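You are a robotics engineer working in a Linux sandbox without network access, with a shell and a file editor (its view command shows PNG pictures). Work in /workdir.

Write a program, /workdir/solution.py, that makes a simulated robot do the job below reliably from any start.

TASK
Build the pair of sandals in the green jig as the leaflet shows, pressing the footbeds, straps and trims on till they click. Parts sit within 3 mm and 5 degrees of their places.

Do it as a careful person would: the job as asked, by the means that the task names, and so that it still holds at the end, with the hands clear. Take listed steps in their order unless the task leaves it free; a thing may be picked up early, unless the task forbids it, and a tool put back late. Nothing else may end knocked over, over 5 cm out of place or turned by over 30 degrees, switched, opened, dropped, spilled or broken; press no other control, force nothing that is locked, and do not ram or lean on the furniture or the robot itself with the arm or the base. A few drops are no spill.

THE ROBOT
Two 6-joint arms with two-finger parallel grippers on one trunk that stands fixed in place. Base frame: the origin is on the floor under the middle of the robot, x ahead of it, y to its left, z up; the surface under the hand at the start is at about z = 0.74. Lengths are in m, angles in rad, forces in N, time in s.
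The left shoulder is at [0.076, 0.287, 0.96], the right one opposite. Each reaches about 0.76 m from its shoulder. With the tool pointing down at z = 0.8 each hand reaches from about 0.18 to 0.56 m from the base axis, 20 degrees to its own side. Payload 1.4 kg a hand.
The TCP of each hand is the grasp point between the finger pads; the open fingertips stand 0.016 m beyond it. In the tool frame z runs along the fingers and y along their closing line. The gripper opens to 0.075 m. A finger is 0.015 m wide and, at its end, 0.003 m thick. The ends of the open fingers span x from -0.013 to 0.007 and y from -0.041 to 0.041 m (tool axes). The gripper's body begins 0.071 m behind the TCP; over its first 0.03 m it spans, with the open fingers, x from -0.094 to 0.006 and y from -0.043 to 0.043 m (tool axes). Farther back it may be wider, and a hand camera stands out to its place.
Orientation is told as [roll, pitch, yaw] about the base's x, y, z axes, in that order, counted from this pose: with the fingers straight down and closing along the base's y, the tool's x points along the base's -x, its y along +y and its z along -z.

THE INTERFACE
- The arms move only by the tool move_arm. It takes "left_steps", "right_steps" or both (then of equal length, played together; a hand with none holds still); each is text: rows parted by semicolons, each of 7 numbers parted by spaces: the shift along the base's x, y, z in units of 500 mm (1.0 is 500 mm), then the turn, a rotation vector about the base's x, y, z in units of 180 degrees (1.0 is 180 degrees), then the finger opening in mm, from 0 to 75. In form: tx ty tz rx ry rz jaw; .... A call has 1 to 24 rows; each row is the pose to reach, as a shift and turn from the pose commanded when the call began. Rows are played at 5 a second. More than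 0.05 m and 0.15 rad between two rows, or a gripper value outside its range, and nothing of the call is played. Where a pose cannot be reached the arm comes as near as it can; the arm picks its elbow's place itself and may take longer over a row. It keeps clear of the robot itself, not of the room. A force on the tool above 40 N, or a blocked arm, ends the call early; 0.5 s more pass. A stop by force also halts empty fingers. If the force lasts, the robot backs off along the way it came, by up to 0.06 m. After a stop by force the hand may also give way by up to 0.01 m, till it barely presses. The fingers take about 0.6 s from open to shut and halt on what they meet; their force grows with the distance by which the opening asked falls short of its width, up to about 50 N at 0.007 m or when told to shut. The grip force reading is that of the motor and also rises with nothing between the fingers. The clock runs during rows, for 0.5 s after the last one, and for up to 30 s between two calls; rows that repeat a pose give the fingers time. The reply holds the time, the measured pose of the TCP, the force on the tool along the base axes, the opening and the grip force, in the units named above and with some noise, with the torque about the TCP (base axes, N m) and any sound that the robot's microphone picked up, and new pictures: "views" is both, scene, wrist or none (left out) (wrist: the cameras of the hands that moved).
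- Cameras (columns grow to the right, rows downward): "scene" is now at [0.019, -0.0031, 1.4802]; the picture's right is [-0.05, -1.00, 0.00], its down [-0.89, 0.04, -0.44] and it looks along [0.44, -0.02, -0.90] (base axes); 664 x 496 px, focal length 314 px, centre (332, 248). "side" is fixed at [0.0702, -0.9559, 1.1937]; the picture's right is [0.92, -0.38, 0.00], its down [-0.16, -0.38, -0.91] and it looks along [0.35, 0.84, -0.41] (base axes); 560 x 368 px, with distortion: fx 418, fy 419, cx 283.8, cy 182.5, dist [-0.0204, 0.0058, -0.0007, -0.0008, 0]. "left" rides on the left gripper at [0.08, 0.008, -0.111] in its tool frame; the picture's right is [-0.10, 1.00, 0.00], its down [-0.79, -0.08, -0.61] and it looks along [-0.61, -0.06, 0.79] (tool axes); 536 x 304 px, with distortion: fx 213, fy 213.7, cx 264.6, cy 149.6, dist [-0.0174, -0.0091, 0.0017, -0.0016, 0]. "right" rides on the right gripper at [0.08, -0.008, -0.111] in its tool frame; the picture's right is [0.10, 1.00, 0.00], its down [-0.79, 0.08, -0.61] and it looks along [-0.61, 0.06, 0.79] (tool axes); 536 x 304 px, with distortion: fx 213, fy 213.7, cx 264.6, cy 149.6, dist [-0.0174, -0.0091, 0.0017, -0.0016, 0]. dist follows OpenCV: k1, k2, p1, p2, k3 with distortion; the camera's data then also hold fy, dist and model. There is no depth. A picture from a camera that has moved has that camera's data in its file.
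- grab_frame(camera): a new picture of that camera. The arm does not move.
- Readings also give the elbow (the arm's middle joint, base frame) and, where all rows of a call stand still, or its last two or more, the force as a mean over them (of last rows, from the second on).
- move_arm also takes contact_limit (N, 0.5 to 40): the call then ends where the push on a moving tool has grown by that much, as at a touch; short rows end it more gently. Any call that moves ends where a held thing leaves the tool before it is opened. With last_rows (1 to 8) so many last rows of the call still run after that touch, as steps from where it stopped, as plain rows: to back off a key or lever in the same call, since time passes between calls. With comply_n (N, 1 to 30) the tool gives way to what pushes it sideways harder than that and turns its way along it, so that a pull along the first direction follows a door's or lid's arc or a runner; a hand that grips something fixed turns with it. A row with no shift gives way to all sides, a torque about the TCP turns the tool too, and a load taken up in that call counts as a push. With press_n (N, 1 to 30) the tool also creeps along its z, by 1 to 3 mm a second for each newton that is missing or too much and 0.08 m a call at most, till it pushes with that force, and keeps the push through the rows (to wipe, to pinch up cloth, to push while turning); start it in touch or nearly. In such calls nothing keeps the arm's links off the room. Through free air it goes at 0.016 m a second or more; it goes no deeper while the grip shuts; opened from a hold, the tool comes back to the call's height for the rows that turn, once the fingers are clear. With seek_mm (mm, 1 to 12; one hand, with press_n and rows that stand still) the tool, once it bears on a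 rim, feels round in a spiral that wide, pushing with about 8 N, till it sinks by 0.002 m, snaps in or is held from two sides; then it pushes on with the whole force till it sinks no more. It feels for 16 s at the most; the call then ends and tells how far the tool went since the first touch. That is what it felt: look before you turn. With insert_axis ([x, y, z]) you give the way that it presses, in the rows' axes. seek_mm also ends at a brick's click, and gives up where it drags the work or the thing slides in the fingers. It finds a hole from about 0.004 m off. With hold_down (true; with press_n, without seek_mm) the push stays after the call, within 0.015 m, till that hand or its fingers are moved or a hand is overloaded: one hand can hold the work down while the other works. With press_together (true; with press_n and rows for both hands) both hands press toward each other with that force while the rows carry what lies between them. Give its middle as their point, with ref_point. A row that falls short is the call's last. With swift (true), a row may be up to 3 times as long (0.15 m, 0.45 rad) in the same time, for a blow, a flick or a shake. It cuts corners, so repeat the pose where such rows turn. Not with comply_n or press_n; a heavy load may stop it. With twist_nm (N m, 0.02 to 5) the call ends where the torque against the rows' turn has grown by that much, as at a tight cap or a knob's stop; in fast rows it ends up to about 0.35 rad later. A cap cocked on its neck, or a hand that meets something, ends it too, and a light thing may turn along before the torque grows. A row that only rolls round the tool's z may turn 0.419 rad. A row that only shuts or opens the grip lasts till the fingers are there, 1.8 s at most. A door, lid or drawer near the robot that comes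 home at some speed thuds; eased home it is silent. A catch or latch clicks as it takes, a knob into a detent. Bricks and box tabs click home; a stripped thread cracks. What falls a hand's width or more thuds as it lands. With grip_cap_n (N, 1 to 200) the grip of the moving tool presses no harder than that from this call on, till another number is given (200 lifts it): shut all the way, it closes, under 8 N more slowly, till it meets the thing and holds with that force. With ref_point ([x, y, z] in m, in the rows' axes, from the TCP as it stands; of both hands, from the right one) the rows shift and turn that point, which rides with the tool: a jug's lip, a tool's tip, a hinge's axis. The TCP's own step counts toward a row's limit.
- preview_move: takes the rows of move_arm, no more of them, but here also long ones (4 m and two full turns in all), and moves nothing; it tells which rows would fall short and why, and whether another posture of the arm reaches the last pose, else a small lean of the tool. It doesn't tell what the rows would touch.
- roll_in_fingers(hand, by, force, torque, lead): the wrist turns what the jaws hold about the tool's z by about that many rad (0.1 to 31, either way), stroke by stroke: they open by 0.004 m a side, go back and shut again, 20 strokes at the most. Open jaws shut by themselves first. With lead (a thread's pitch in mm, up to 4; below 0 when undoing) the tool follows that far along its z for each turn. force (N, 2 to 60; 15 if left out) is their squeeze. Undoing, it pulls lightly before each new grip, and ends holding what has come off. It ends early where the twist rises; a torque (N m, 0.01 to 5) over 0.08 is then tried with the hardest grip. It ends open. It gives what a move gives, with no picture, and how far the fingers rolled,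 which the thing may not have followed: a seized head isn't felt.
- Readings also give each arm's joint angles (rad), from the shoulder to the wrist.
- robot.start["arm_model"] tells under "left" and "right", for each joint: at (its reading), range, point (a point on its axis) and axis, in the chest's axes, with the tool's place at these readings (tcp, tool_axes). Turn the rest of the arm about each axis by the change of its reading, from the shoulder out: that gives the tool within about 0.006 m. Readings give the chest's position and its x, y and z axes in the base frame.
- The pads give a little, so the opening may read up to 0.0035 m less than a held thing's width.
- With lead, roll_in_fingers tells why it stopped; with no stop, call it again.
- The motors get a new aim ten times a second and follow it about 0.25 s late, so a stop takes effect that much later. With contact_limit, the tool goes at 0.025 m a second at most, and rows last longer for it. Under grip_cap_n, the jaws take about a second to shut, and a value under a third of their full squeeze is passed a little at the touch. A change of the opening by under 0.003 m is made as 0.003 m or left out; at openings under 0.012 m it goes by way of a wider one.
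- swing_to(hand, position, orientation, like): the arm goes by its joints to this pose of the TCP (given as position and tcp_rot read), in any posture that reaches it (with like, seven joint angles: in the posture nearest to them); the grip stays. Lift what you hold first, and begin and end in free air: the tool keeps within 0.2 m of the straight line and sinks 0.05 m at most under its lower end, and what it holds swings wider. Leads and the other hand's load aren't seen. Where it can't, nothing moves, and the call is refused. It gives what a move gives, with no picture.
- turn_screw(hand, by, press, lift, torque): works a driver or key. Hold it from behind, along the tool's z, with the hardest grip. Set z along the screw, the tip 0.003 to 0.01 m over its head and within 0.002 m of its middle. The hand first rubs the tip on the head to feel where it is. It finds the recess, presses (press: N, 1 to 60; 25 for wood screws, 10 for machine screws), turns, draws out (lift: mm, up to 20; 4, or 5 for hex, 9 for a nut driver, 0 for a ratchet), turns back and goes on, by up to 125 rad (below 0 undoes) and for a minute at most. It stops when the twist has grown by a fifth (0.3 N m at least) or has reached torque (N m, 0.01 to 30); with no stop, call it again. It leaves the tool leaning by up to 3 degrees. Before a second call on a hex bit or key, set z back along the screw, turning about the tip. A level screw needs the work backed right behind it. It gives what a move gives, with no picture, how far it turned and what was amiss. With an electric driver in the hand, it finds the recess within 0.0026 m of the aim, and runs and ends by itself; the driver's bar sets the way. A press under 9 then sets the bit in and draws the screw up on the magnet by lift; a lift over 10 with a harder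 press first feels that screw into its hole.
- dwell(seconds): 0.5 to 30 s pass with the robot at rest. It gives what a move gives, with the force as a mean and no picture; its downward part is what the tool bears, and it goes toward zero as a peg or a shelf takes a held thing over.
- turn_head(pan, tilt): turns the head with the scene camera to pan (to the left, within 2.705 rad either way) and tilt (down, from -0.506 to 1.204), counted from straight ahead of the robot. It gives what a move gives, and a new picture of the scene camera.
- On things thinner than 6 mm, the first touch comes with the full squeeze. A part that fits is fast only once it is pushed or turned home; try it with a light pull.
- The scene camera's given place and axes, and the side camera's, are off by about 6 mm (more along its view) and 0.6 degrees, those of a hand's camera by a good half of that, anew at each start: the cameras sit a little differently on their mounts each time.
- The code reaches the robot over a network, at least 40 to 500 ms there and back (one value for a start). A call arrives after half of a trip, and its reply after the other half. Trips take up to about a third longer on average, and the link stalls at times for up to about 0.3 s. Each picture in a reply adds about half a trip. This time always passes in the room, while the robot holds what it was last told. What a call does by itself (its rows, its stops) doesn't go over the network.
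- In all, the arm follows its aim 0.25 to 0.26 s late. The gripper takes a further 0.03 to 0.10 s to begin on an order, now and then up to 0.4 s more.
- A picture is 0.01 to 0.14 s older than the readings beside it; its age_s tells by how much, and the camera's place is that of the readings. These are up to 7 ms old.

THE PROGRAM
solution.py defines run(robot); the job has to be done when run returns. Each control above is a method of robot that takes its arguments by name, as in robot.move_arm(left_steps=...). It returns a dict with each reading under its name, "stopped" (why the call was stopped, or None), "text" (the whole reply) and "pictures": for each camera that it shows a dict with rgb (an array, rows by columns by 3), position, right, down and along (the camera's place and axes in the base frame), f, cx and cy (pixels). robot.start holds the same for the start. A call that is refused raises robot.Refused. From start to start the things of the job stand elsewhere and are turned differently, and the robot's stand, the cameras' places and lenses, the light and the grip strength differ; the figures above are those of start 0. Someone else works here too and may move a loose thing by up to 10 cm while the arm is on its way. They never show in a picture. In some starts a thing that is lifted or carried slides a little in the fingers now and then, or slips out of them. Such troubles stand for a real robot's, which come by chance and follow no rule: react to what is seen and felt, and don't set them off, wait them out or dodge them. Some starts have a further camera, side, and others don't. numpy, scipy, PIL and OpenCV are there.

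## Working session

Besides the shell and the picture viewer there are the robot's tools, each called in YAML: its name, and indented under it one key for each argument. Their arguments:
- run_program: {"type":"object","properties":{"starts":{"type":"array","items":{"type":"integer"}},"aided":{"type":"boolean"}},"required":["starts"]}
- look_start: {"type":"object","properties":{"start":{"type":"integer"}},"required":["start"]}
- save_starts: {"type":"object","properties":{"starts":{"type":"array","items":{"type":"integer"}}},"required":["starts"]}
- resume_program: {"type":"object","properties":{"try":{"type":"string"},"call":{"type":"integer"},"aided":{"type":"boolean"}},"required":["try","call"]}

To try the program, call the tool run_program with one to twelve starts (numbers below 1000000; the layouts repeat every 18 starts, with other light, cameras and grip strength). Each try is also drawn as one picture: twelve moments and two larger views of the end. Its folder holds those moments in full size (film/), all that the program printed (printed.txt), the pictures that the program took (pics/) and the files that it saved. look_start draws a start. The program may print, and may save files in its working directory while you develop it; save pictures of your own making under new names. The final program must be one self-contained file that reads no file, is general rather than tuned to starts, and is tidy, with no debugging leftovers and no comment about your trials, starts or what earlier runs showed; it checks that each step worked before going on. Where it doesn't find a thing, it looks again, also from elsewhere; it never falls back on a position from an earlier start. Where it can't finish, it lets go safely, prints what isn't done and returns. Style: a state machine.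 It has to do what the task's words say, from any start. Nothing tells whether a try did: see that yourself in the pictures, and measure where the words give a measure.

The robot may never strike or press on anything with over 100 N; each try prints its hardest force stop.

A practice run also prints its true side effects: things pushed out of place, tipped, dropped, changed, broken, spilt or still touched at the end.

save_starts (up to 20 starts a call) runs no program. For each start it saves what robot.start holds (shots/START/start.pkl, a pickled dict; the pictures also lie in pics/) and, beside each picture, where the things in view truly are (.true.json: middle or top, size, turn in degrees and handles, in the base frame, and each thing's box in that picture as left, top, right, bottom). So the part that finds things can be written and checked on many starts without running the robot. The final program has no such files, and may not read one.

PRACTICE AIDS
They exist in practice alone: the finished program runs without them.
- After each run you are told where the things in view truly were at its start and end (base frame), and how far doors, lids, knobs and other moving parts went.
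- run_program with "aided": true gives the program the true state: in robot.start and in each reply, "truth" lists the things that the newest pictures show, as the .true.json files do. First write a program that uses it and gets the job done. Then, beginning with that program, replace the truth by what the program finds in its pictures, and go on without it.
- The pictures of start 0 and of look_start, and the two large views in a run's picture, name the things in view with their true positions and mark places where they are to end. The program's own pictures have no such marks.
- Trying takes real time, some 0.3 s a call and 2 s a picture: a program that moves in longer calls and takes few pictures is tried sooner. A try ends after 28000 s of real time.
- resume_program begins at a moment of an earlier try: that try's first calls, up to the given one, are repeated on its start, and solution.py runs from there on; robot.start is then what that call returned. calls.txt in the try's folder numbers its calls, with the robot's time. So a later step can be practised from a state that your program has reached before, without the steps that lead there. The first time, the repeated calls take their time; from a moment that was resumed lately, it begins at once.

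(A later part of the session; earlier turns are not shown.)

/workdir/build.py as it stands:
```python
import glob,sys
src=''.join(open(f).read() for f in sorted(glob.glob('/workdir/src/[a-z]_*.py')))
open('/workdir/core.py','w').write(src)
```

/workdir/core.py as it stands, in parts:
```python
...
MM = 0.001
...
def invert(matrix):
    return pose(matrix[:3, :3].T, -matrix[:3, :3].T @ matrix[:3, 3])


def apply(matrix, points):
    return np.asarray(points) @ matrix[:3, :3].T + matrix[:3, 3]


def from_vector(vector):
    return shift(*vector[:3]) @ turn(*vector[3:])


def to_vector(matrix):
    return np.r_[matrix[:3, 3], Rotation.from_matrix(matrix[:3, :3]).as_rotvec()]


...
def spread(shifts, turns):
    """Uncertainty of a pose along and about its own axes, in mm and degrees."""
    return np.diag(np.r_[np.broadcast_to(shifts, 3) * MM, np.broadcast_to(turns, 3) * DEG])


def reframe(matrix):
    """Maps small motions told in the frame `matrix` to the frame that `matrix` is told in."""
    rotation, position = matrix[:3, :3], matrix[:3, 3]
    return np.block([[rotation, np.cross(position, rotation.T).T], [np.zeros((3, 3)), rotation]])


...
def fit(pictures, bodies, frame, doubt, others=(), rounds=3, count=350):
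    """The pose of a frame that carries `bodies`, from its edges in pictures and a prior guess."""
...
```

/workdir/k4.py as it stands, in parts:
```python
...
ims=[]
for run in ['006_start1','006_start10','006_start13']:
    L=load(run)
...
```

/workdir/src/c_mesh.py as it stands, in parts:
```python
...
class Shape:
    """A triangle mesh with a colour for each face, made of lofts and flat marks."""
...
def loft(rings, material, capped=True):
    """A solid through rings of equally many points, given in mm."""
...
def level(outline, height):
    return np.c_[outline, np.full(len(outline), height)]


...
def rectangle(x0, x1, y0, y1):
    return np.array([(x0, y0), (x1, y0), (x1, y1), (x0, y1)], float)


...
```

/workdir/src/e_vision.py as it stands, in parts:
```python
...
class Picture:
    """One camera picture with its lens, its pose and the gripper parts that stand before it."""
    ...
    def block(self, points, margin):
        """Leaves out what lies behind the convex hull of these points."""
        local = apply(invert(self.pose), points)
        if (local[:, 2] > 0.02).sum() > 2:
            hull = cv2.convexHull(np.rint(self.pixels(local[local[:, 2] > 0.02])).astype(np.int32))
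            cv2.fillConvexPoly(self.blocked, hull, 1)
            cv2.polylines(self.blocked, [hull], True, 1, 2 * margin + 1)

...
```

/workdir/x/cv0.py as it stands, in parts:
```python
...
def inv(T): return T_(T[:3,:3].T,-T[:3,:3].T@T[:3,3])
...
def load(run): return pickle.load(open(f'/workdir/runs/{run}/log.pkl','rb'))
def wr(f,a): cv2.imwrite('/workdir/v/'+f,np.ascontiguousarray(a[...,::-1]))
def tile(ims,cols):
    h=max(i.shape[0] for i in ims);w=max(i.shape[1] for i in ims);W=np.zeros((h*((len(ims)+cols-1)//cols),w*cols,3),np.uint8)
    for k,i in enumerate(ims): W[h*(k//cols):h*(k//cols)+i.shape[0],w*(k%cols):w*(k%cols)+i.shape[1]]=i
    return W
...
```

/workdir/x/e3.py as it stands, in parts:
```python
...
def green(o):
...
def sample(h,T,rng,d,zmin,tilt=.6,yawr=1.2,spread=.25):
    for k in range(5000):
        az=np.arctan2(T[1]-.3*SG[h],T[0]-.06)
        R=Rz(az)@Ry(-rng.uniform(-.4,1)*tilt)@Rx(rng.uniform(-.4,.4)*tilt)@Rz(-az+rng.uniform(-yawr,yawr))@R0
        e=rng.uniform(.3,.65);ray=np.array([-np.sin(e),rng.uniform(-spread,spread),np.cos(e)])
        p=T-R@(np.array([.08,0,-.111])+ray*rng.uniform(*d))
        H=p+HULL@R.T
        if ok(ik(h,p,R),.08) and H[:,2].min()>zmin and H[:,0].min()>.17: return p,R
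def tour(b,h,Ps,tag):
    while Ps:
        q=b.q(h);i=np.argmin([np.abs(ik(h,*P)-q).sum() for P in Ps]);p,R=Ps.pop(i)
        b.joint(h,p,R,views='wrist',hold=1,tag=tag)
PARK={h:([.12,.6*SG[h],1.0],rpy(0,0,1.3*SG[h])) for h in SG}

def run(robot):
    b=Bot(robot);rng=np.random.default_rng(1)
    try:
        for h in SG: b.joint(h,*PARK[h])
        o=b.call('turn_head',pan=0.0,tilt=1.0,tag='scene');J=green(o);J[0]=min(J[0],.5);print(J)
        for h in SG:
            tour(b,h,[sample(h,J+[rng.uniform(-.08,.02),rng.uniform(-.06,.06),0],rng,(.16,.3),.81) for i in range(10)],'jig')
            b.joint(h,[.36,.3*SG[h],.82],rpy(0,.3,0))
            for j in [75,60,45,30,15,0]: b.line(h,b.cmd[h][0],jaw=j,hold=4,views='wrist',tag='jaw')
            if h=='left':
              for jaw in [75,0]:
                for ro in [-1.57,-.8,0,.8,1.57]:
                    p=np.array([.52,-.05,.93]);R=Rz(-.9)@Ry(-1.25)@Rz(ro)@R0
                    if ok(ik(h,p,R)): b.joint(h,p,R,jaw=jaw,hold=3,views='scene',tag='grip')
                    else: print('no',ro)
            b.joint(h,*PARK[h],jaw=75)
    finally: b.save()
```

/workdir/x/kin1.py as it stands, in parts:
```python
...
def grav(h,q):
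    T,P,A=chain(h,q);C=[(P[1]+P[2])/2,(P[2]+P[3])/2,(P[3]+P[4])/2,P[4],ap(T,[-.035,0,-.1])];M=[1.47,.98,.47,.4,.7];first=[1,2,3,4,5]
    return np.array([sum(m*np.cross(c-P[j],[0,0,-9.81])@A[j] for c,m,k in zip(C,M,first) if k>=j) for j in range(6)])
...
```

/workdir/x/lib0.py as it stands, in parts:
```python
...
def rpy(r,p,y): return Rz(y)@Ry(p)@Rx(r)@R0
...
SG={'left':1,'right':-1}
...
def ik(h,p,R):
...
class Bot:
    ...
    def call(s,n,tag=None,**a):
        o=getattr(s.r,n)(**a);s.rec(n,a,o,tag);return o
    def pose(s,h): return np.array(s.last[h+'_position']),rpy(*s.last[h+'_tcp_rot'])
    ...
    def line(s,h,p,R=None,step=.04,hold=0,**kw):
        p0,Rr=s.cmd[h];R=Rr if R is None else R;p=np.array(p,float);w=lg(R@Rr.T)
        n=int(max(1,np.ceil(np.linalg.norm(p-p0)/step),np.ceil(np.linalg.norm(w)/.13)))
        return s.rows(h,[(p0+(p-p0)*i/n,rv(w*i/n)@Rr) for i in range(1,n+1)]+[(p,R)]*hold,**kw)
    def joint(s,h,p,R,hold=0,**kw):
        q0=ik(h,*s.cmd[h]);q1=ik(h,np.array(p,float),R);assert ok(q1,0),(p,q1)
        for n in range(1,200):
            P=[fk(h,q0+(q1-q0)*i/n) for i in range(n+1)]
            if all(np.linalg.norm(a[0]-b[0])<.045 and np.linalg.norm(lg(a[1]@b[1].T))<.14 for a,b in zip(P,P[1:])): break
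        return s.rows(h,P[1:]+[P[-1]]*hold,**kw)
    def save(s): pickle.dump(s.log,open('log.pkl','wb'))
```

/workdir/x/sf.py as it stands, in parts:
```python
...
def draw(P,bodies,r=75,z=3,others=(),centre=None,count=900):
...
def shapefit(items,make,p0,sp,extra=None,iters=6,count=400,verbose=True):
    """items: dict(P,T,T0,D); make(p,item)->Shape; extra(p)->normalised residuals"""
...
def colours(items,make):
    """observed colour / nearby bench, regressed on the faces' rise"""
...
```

View /workdir/v/a.png

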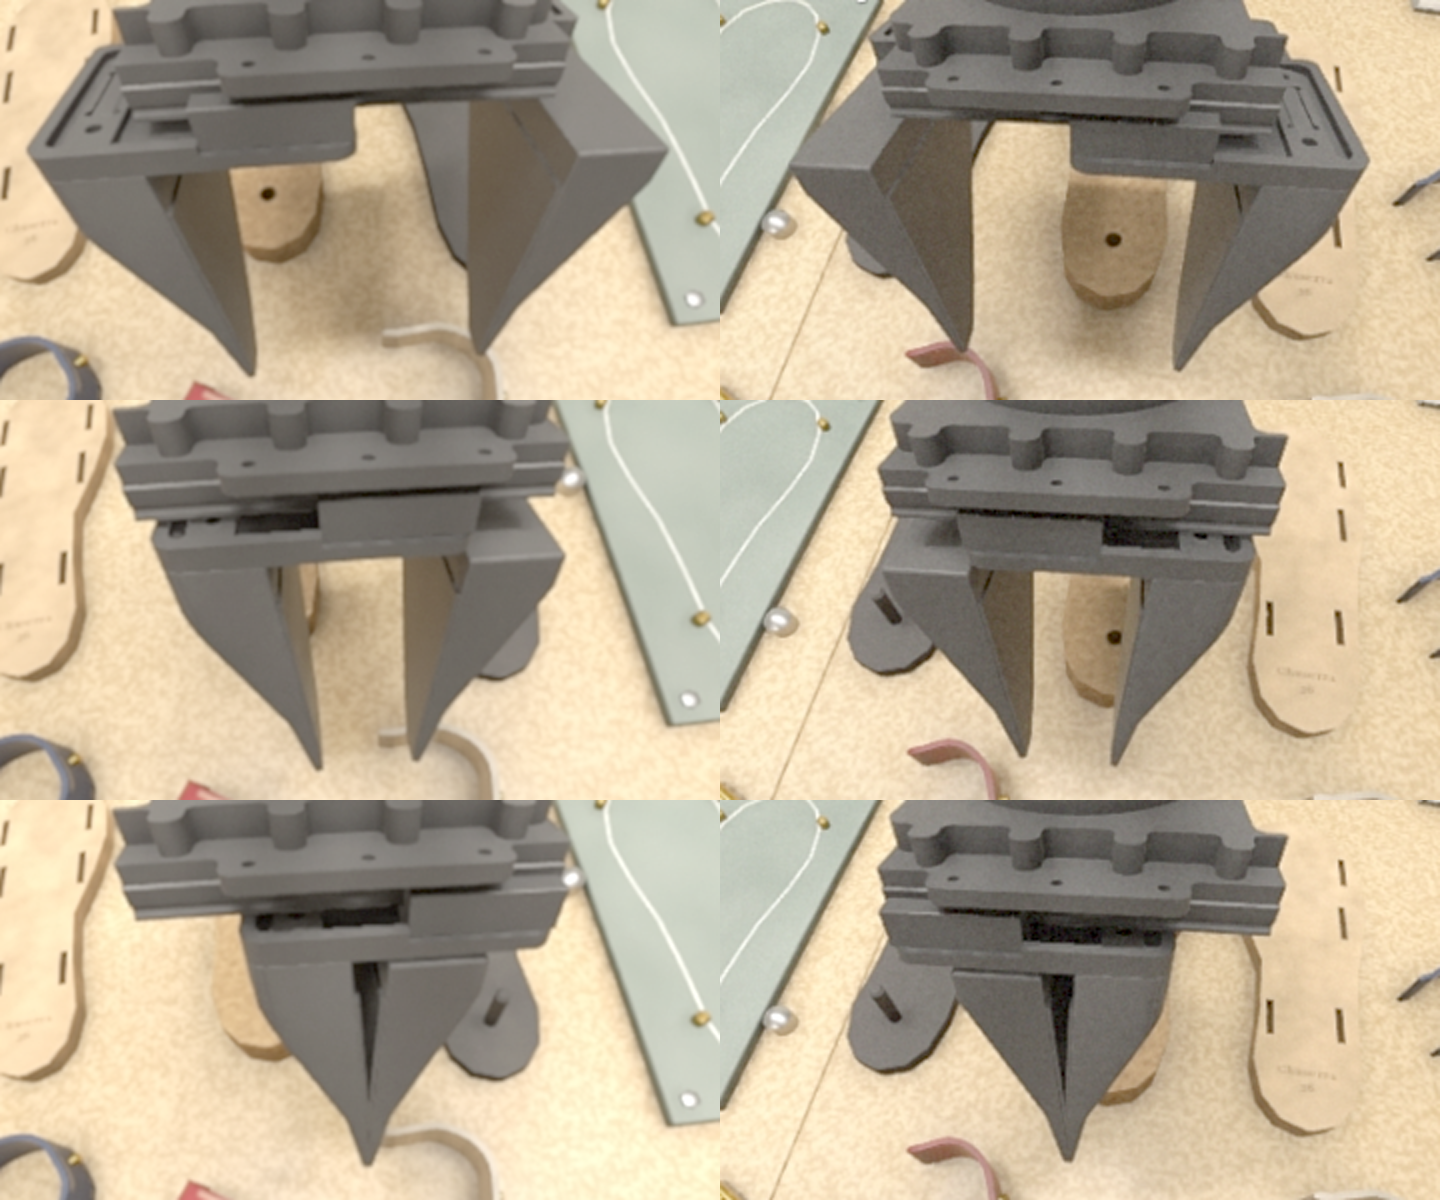

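```bash
cd /workdir && cat >> src/d_parts.py <<'E'


def finger_shape(sections):
    """One finger from its cross sections: z, inner and outer y, and the x of its back and its front."""
    return Shape([loft([level(rectangle(back, front, inner, outer), z) for z, inner, outer, back, front in sections], "gripper")])
E
python3 build.py; cd x; cat > s7.py <<'E'
from sf import *
from lib0 import rpy
def fingers(p,jaw):
    sec=np.reshape(p,(-1,5));pcs=[]
    for s in (1,-1):
        pcs.append(loft([level(rectangle(b,f,s*(i+jaw/2),s*(o+jaw/2)),z) for z,i,o,b,f in sec],'gripper'))
    return Shape(pcs)
p0=np.ravel([(16,0,2.5,1.5,7),(11,0,4,-3,7),(-6,1,8.3,-14,7),(-50,4,22,-45,7),(-62,5,25,-50,7)])
sp=np.ravel([(.3,.3,1,2,2),(2,.5,1,3,2),(2,1,1,4,2),(2,1,2,6,2),(.1,1,2,6,2)])
def item(o,h):
    P=Picture(o['pictures'][h]);T=pose(rpy(*o[h+'_tcp_rot']),o[h+'_position'])
    P.block(apply(T,np.array(list(itertools.product((-94,8),(-75,75),(-55,-100))))*MM),2)
    F=reframe(invert(T)@P.pose)
    return dict(P=P,T=T,T0=T,D=F@spread(2.5,.3),key=round(o[h+'_grip_width']*1000,0),h=h,F=F)
items=[]
for s in range(18):
    o=pickle.load(open(f'/workdir/shots/{s}/start.pkl','rb'))
    items+=[item(o,h) for h in ('left','right')]
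for e in load('007_start13'):
    if e['tag']=='jaw':
        for h in e['o']['pictures']:
            if e['o'][h+'_grip_width']>.01: items.append(item(e['o'],h))
p=p0
for rep in range(3):
    for I in items:
        e=fit([I['P']],[(fingers(p,I['key']),np.eye(4))],I['T0'],I['D']);I['T']=e.pose;I['sup']=e.support
    good=[I for I in items if I['sup']>.4];print(len(good))
    p=shapefit(good,lambda p,I:fingers(p,I['key']),p,sp,verbose=rep==2,iters=4)
np.set_printoptions(precision=1)
X=np.array([np.linalg.inv(I['F'])@to_vector(invert(I['T0'])@I['T']) for I in items[:36] if I['sup']>.4])*1000
print('cam frame err mean',X.mean(0),'sd',X.std(0))
for I in items[36:]: print(I['h'],I['key'],'%.2f'%I['sup'],to_vector(invert(I['T0'])@I['T'])*1000)
colours(items[36:],lambda I:fingers(p,I['key']))
def br(I):
    I['P'].rgb=255*(I['P'].rgb/255)**.6;return draw(I['P'],[(fingers(p,I['key']),I['T'])],(150,60),2.4,centre=(268,165))
wr('a.png',tile([br(items[i]) for i in (0,3,10,15,36,39,41,45)],2))
E
python3 s7.py
```

```text
3
46
46
3 rms 0.145 sup 0.90 [15.54, -0.13, 2.45, -3.59, 6.59, 7.1, -0.46, 4.26, -10.79, 6.29, -10.89, 0.75, 7.17, -28.85, 6.63, -46.24, 2.42, 22.18, -56.79, 6.42, -62.0, 4.39, 21.74, -50.0, 11.58]
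  sd [0.25, 0.07, 0.1, 0.44, 0.37, 0.54, 0.07, 0.17, 0.57, 0.39, 0.37, 0.07, 0.12, 0.47, 0.38, 0.46, 0.14, 0.23, 1.09, 0.43, 0.1, 0.49, 0.41, 6.0, 0.51]
cam frame err mean [-0.3  0.8 -0.4  0.5 -1.7 -1.7] sd [2.1 2.  4.1 3.1 2.9 3.2]
left 75.0 0.85 [ 2.5 -1.1 -0.5  4.9  1.2 -2.4]
left 60.0 0.87 [ 2.4 -0.9 -0.8  4.9  0.6 -3.2]
left 45.0 0.86 [ 2.5 -1.1 -1.6  3.8 -0.6 -2.7]
left 30.0 0.82 [ 3.4 -0.8 -2.8  3.5 -1.5 -4.6]
left 15.0 0.78 [ 4.9 -0.6 -5.3  1.  -1.2 -2.6]
right 75.0 0.90 [-2.7  4.   6.4  0.4 -1.2  0.1]
right 60.0 0.85 [-2.6  4.   6.   2.5 -4.1  1.3]
right 45.0 0.73 [-2.   3.6  5.   1.4 -3.9  1.2]
right 30.0 0.73 [-1.1  3.4  3.1  2.3 -2.7 -0.4]
right 15.0 0.87 [ 0.2  3.1  0.8  2.2 -3.6  3.6]
   ('gripper', 'top') 10 [0.46, 0.54, 0.7] sd [0.18, 0.19, 0.19]
   ('gripper', 'wall') 10 [0.34, 0.35, 0.4] sd [0.13, 0.1, 0.07]/workdir/x/sf.py:67: RuntimeWarning: divide by zero encountered in divide
  if s.sum()>2: acc.setdefault((nm,lab),[]).append(np.median(im[s]/B[s],0))
```

View /workdir/v/a.png

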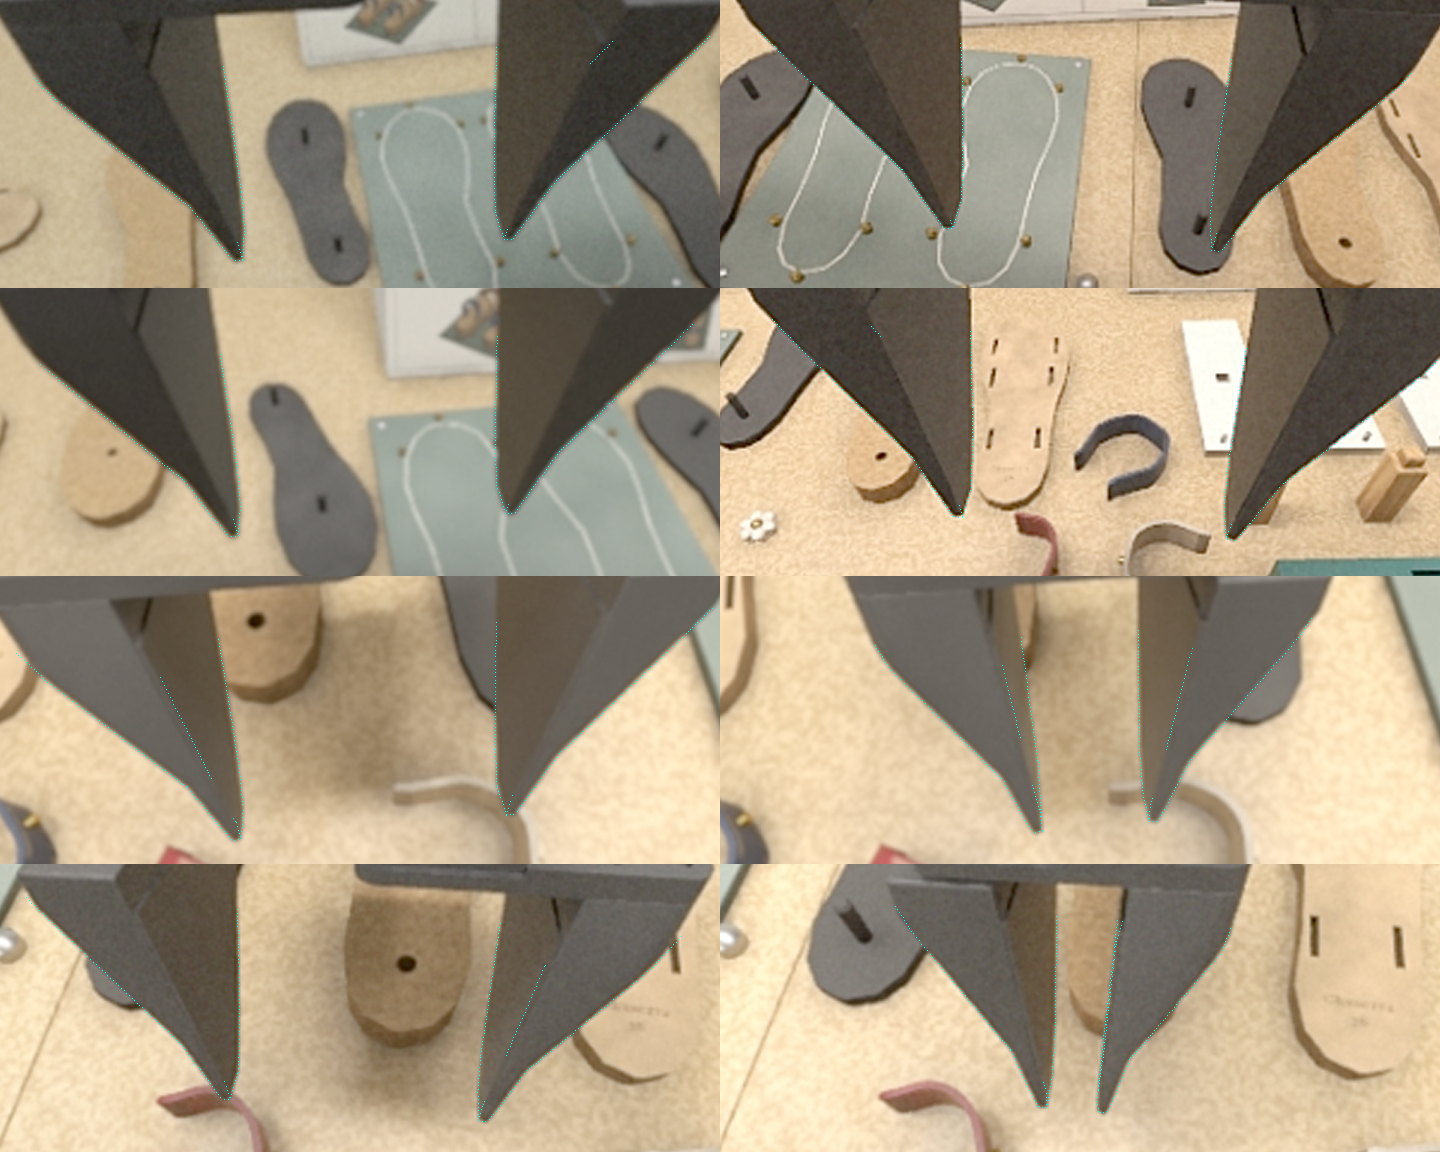

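```bash
cd /workdir/x; python3 - <<'E'
s=open('s7.py').read()
s=s[:s.index('p=p0\n')]
s+='''
p=np.r_[15.54, -0.13, 2.45, -3.59, 6.59, 7.1, -0.46, 4.26, -10.79, 6.29, -10.89, 0.75, 7.17, -28.85, 6.63, -46.24, 2.42, 22.18, -56.79, 6.42, -62.0, 4.39, 21.74, -50.0, 8]
for I in items:
    e=fit([I['P']],[(fingers(p,I['key']),np.eye(4))],I['T0'],I['D']);I['T']=e.pose;I['sup']=e.support;I['jaw']=I['key']
ex=[]
for I in items[36:]:
    if I['key']==75: ex+=list(to_vector(invert(I['T0'])@I['T'])*1000)
    I['T']=I['T0'];I['D']=I['D']*1e-3;I['key']=(I['key'],I['h'])
def mk(p,I):
    S=fingers(p[:25],I['jaw'])
    if isinstance(I['key'],tuple): S.points=apply(from_vector(p[25:31]/1000 if I['h']=='left' else p[31:]/1000),S.points)
    return S
p=np.r_[p,ex];sp=np.r_[sp,[3]*12];sp[0]=1
for rep in range(4): p=shapefit(items[:36]+items[36:]*3,mk,p,sp,verbose=rep==3,iters=5) if 0 else shapefit(items,mk,p,sp,verbose=rep==3,iters=5)
np.set_printoptions(precision=1)
X=np.array([np.linalg.inv(I['F'])@to_vector(invert(I['T0'])@I['T']) for I in items[:36] if I['sup']>.4])*1000
print('cam frame err mean',X.mean(0),'sd',X.std(0))
print('tool frame mean',np.mean([to_vector(invert(I['T0'])@I['T']) for I in items[:36]],0)*1000)
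for I in items[36:]:
    e=fit([I['P']],[(fingers(p[:25],I['jaw']),np.eye(4))],I['T0'],I['D']*1e3)
    print(I['h'],I['jaw'],'%.2f'%e.support,to_vector(invert(I['T0'])@e.pose)*1000)
'''
open('s8.py','w').write(s)
E
python3 s8.py
```

```text
4 rms 0.128 sup 0.89 [15.79, 0.15, 2.85, -4.93, 5.68, 2.67, 0.09, 5.15, -16.78, 5.74, -11.46, 1.04, 7.42, -30.15, 6.07, -47.15, 2.74, 22.17, -60.19, 6.2, -62.0, 4.18, 20.29, -50.0, 12.27, 2.67, -1.02, -0.03, 7.16, -1.56, -1.19, -2.58, 3.75, 7.28, -4.57, -3.42, -9.66]
  sd [0.42, 0.07, 0.09, 0.43, 0.39, 0.69, 0.06, 0.16, 0.66, 0.4, 0.44, 0.07, 0.1, 0.52, 0.39, 0.49, 0.15, 0.15, 1.26, 0.4, 0.1, 0.46, 0.37, 6.0, 0.51, 0.37, 0.03, 0.4, 0.87, 1.52, 1.22, 0.38, 0.04, 0.41, 0.97, 1.64, 1.28]
cam frame err mean [-0.3  0.   0.   0.1 -1.8 -1.6] sd [2.  2.  4.2 3.  2.6 3. ]
tool frame mean [-0.  -0.6 -0.   2.4  0.  -0.2]
left 75.0 0.85 [ 2.8 -1.1  0.2  5.3  1.  -2.9]
left 60.0 0.88 [ 2.6 -0.9  0.2  6.3 -0.  -2.3]
left 45.0 0.85 [ 2.4 -1.1 -0.1  4.7 -0.3 -1.6]
left 30.0 0.78 [ 2.9 -0.9 -0.3  4.8 -0.  -2.1]
left 15.0 0.79 [ 2.8 -1.  -0.1  3.3  0.7 -2.1]
right 75.0 0.90 [-2.4  4.   7.1 -1.6 -0.8 -0.6]
right 60.0 0.84 [-2.3  4.1  6.8 -0.3 -3.3 -1. ]
right 45.0 0.71 [-1.8  3.7  5.9 -0.1 -1.2  0.3]
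right 30.0 0.71 [-1.4  3.6  5.1  0.9 -0.8  0.5]
right 15.0 0.83 [-0.8  3.4  4.1  0.8 -0.9  2.5]
```

```bash
cd /workdir
cd x; cat > t4.py <<'E'
from kin1 import *
import matplotlib;matplotlib.use('Agg');import matplotlib.pyplot as plt
fig,A=plt.subplots(4,6,figsize=(18,10))
for r,run in enumerate(['006_start1','006_start10']):
    L=load(run)
    for hi,h in enumerate(SG):
        D=[];qp=None
        for e in L:
            q=ik(h,np.array(e['o'][h+'_position']),rpy(*e['o'][h+'_tcp_rot']));qc=ik(h,*e['cmd'][h])
            if qp is not None and h+'_steps' in e['a'] and qc is not None and qcp is not None: D.append((qc-q,qc-qcp,grav(h,q),q-qp))
            qp=q;qcp=qc
        D=np.array(D)
        for j in range(6):
            a=A[2*r+hi,j];a.scatter(np.arcsinh(D[:,1,j]*200),D[:,0,j]*1000,c=D[:,2,j],s=14);a.grid();a.set_title(f'{run} {h} j{j+1}',fontsize=8)
plt.tight_layout();plt.savefig('/workdir/v/a.png',dpi=80)
print(L[5]['o']['text'])
E
python3 t4.py
```

```text
Traceback (most recent call last):
  File "/workdir/x/t4.py", line 2, in <module>
    import matplotlib;matplotlib.use('Agg');import matplotlib.pyplot as plt
    ^^^^^^^^^^^^^^^^^
ModuleNotFoundError: No module named 'matplotlib'
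```

View /workdir/v/a.png

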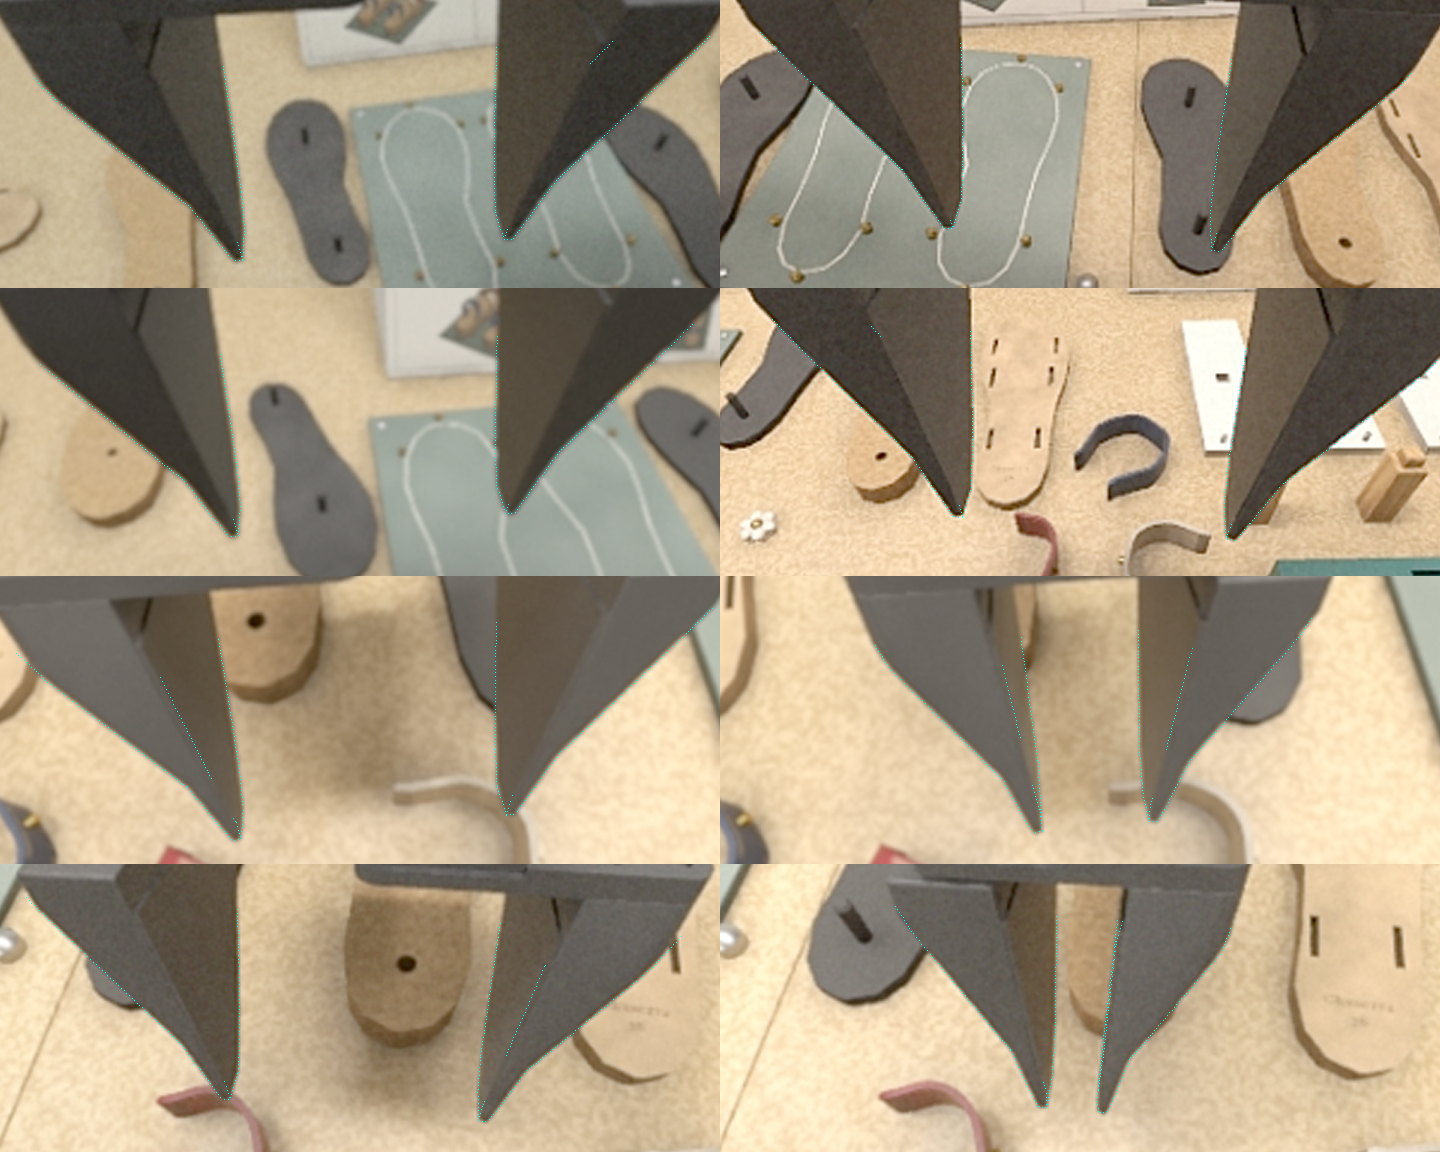

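```bash
cd /workdir && python3 - <<'E'
s=open('x/e3.py').read();s=s[:s.index('def run(')]
s+='''
def run(robot):
    b=Bot(robot);rng=np.random.default_rng(1);h='left'
    def show(t,o):
        print(t,np.round((b.cmd[h][0]-P0)*1000,1),np.round((b.pose(h)[0]-P0)*1000,1),o[h+'_contact_force'],np.round((ik(h,*b.cmd[h])-ik(h,*b.pose(h)))*1000,1),o['stopped'] or '')
    try:
        for g in SG: b.joint(g,*PARK[g])
        o=b.call('turn_head',pan=0.0,tilt=1.0,tag='scene');J=green(o)
        tour(b,h,[sample(h,J+[rng.uniform(-.08,.02),rng.uniform(-.06,.06),0],rng,(.16,.3),.81) for i in range(8)],'jig')
        P0=np.array([J[0]-.02,J[1]+.05,.764]);R=rpy(0,-.2,0)
        b.joint(h,P0+[0,0,.08],R,jaw=0);show('a',b.line(h,P0+[0,0,.03]))
        for ax in range(3):
            for s in [1]*6+[-1]*9+[1]*3: show('s%d'%ax,b.line(h,b.cmd[h][0]+np.eye(3)[ax]*s*.0012,tag='stair'))
        for k in range(40):
            o=b.line(h,b.cmd[h][0]-[0,0,.002 if k else .014],tag='press',hold=1,**({'views':'wrist'} if k%2==0 else {}));show('p',o)
            if o['stopped'] or o[h+'_contact_force'][2]>32: break
        for k in range(6): show('u',b.line(h,b.cmd[h][0]+[0,0,.004],tag='press',hold=1,views='wrist'))
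        show('up',b.line(h,P0+[0,0,.03]))
        c=b.cmd[h];o=b.line(h,P0-[0,0,.03],step=.004,contact_limit=5);print(o['text']);show('cl',o)
        for k in range(2): show('zero',b.line(h,b.cmd[h][0]))
        o=b.line(h,b.cmd[h][0],hold=9,press_n=25,insert_axis=[0,0,-1],views='wrist',tag='pn');print(o['text']);show('pn',o)
        show('zero',b.line(h,b.cmd[h][0],views='wrist',tag='pn'))
        show('up',b.line(h,b.cmd[h][0]+[0,0,.03]))
        show('dn',b.line(h,b.cmd[h][0]-[0,0,.02]))
        o=b.line(h,b.cmd[h][0],hold=9,press_n=12,seek_mm=3,insert_axis=[0,0,-1]);print(o['text']);show('seek',o)
        show('zero',b.line(h,b.cmd[h][0]))
        show('up',b.line(h,b.cmd[h][0]+[0,0,.04]))
    finally: b.save()
'''
open('x/e4.py','w').write(s)
E
cat x/lib0.py x/e4.py > solution.py
```

```text
(no output)
```

run_program:
  starts: [1]
  aided: true

```text
start 1: the program ran to its end; ended at 158 s after 124 calls; force stops 0; side effects: none; picture: runs/008_start1/film.png
truly, at the start (base frame, m): left outsole middle [0.497, 0.187, 0.757], turned -85.0 degrees; left cork platform middle [0.518, -0.3, 0.75], turned -90.0 degrees; right outsole middle [0.526, -0.197, 0.757], turned -89.0 degrees; right cork platform middle [0.523, 0.336, 0.75], turned -91.0 degrees; left footbed middle [0.698, 0.496, 0.745], turned -86.0 degrees; toe strap middle [0.341, 0.326, 0.752], turned 31.0 degrees; leather flower middle [0.299, 0.124, 0.745], turned -70.0 degrees; instep strap middle [0.345, 0.244, 0.769], turned -90.0 degrees; dress buckle middle [0.282, 0.189, 0.744], turned 52.0 degrees; ankle strap middle [0.341, 0.516, 0.751], turned -71.0 degrees; dome stud middle [0.392, -0.119, 0.746], turned 112.0 degrees; right footbed middle [0.518,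 -0.415, 0.745], turned -90.0 degrees; toe strap middle [0.353, -0.255, 0.752], turned -90.0 degrees; leather flower middle [0.325, -0.055, 0.745], turned -169.0 degrees; instep strap middle [0.388, -0.533, 0.753], turned 25.0 degrees; dress buckle middle [0.333, 0.013, 0.744], turned -118.0 degrees
truly, at the end (base frame, m): left outsole middle [0.497, 0.187, 0.757], turned -85.0 degrees; left cork platform middle [0.518, -0.3, 0.75], turned -90.0 degrees; right outsole middle [0.526, -0.197, 0.757], turned -89.0 degrees; right cork platform middle [0.523, 0.336, 0.75], turned -91.0 degrees; left footbed middle [0.698, 0.496, 0.745], turned -86.0 degrees; toe strap middle [0.341, 0.326, 0.752], turned 31.0 degrees; leather flower middle [0.299, 0.124, 0.745], turned -70.0 degrees; instep strap middle [0.345, 0.244, 0.769], turned -90.0 degrees; dress buckle middle [0.282, 0.189, 0.744], turned 52.0 degrees; ankle strap middle [0.341, 0.516, 0.751], turned -71.0 degrees; dome stud middle [0.392, -0.119, 0.746], turned 112.0 degrees; right footbed middle [0.518, -0.415, 0.745], turned -90.0 degrees; toe strap middle [0.353, -0.255, 0.752], turned -90.0 degrees; leather flower middle [0.325, -0.055, 0.745], turned -169.0 degrees; instep strap middle [0.388, -0.533, 0.753], turned 25.0 degrees; dress buckle middle [0.333, 0.013, 0.744], turned -118.0 degrees
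0655, 0.7652]
left_tcp_rot: [0.004, -0.192, -0.005]
left_contact_force: [-2.7, 2.5, 12.7]
left_mean force: [-1.47, 0.58, 6.43]
left_moment: [0.1, 0.06, 0.04]
left_grip_width: 0.0
left_finger_force: 43.5
left_joint angles: [0.466, 1.175, 0.0, 0.845, 0.951, 1.658, 0.454]
left_elbow: [0.295, 0.182, 1.0623]
right_position: [0.1213, -0.5999, 1.0029]
right_tcp_rot: [-0.002, -0.002, -1.3]
right_contact_force: [-0.4, -0.6, -0.8]
right_mean force: [-0.08, -0.13, -0.06]
right_moment: [0.0, 0.01, -0.01]
right_grip_width: 0.075
right_finger_force: 0.1
right_joint angles: [-1.36, 0.305, 0.0, 1.382, 1.454, 1.573, -0.059]
right_elbow: [0.0809, -0.397, 1.212]
left joints allow a turn about the tool's z of: [2.618, -1.571]
chest position: [-0.0001, -0.0001, 0.9599]
chest axes: [[1.0, 0.0, 0.0003], [0.0, 1.0, 0.0], [-0.0003, 0.0, 1.0]]
head pan, tilt: [0.002, 0.998]
pn [-3.8  2.7 19.6] [-2.6  1.7  1.2] [-2.7, 2.5, 12.7] [  1.1 -17.5 -39.6  66.2  -1.8   2.3] 
zero [-3.8  2.7 19.6] [-2.6  1.7  1.3] [-3.8, 1.7, 12.8] [  1.1 -17.3 -39.5  66.   -1.8   2.3] 
up [-3.8  2.7 49.6] [-2.   2.5  3.3] [4.5, -2.0, 4.0] [  -1.1  -34.6 -117.3  164.    -0.5   -0.1] 
dn [-3.8  2.7 29.6] [-2.3  2.2  1.7] [-1.9, 1.7, 9.8] [ -0.6 -25.4 -62.1  97.7   0.3   0.5] 
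clock: 156.1
left_position: [0.5146, 0.0632, 0.7664]
left_tcp_rot: [-0.005, -0.201, -0.014]
left_contact_force: [2.2, -1.6, 9.9]
left_mean force: [-1.88, 0.96, 9.69]
left_moment: [0.07, 0.11, 0.06]
left_grip_width: 0.0
left_finger_force: 43.2
left_joint angles: [0.469, 1.157, 0.0, 0.876, 0.927, 1.655, 0.449]
left_elbow: [0.293, 0.181, 1.0661]
right_position: [0.1212, -0.6, 1.0029]
right_tcp_rot: [-0.002, -0.002, -1.3]
right_contact_force: [-0.3, -0.5, -0.4]
right_mean force: [-0.07, 0.01, -0.04]
right_moment: [-0.01, -0.02, 0.0]
right_grip_width: 0.075
right_finger_force: 0.0
right_joint angles: [-1.36, 0.305, 0.0, 1.382, 1.454, 1.573, -0.059]
right_elbow: [0.0809, -0.397, 1.212]
left joints allow a turn about the tool's z of: [2.618, -1.571]
the left tool went since the first touch: [0.0001, -0.0001, 0.0]
chest position: [-0.0001, -0.0001, 0.9599]
chest axes: [[1.0, 0.0, 0.0002], [0.0, 1.0, 0.0], [-0.0002, 0.0, 1.0]]
head pan, tilt: [0.002, 0.998]
seek [-3.8  2.7 29.6] [-3.4 -0.6  2.4] [2.2, -1.6, 9.9] [  4.6  -9.2 -91.6 122.5   3.4  -4.2] 
zero [-3.8  2.7 29.6] [-3.5 -0.4  1.9] [-0.1, 0.9, 10.0] [  4.4  -8.8 -94.5 125.2   3.8  -6.4] 
up [-3.8  2.7 69.6] [-10.5   3.5   4. ] [-5.1, 2.6, -0.3] [   3.9  -23.7 -215.6  226.6    1.5    1.9]
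```

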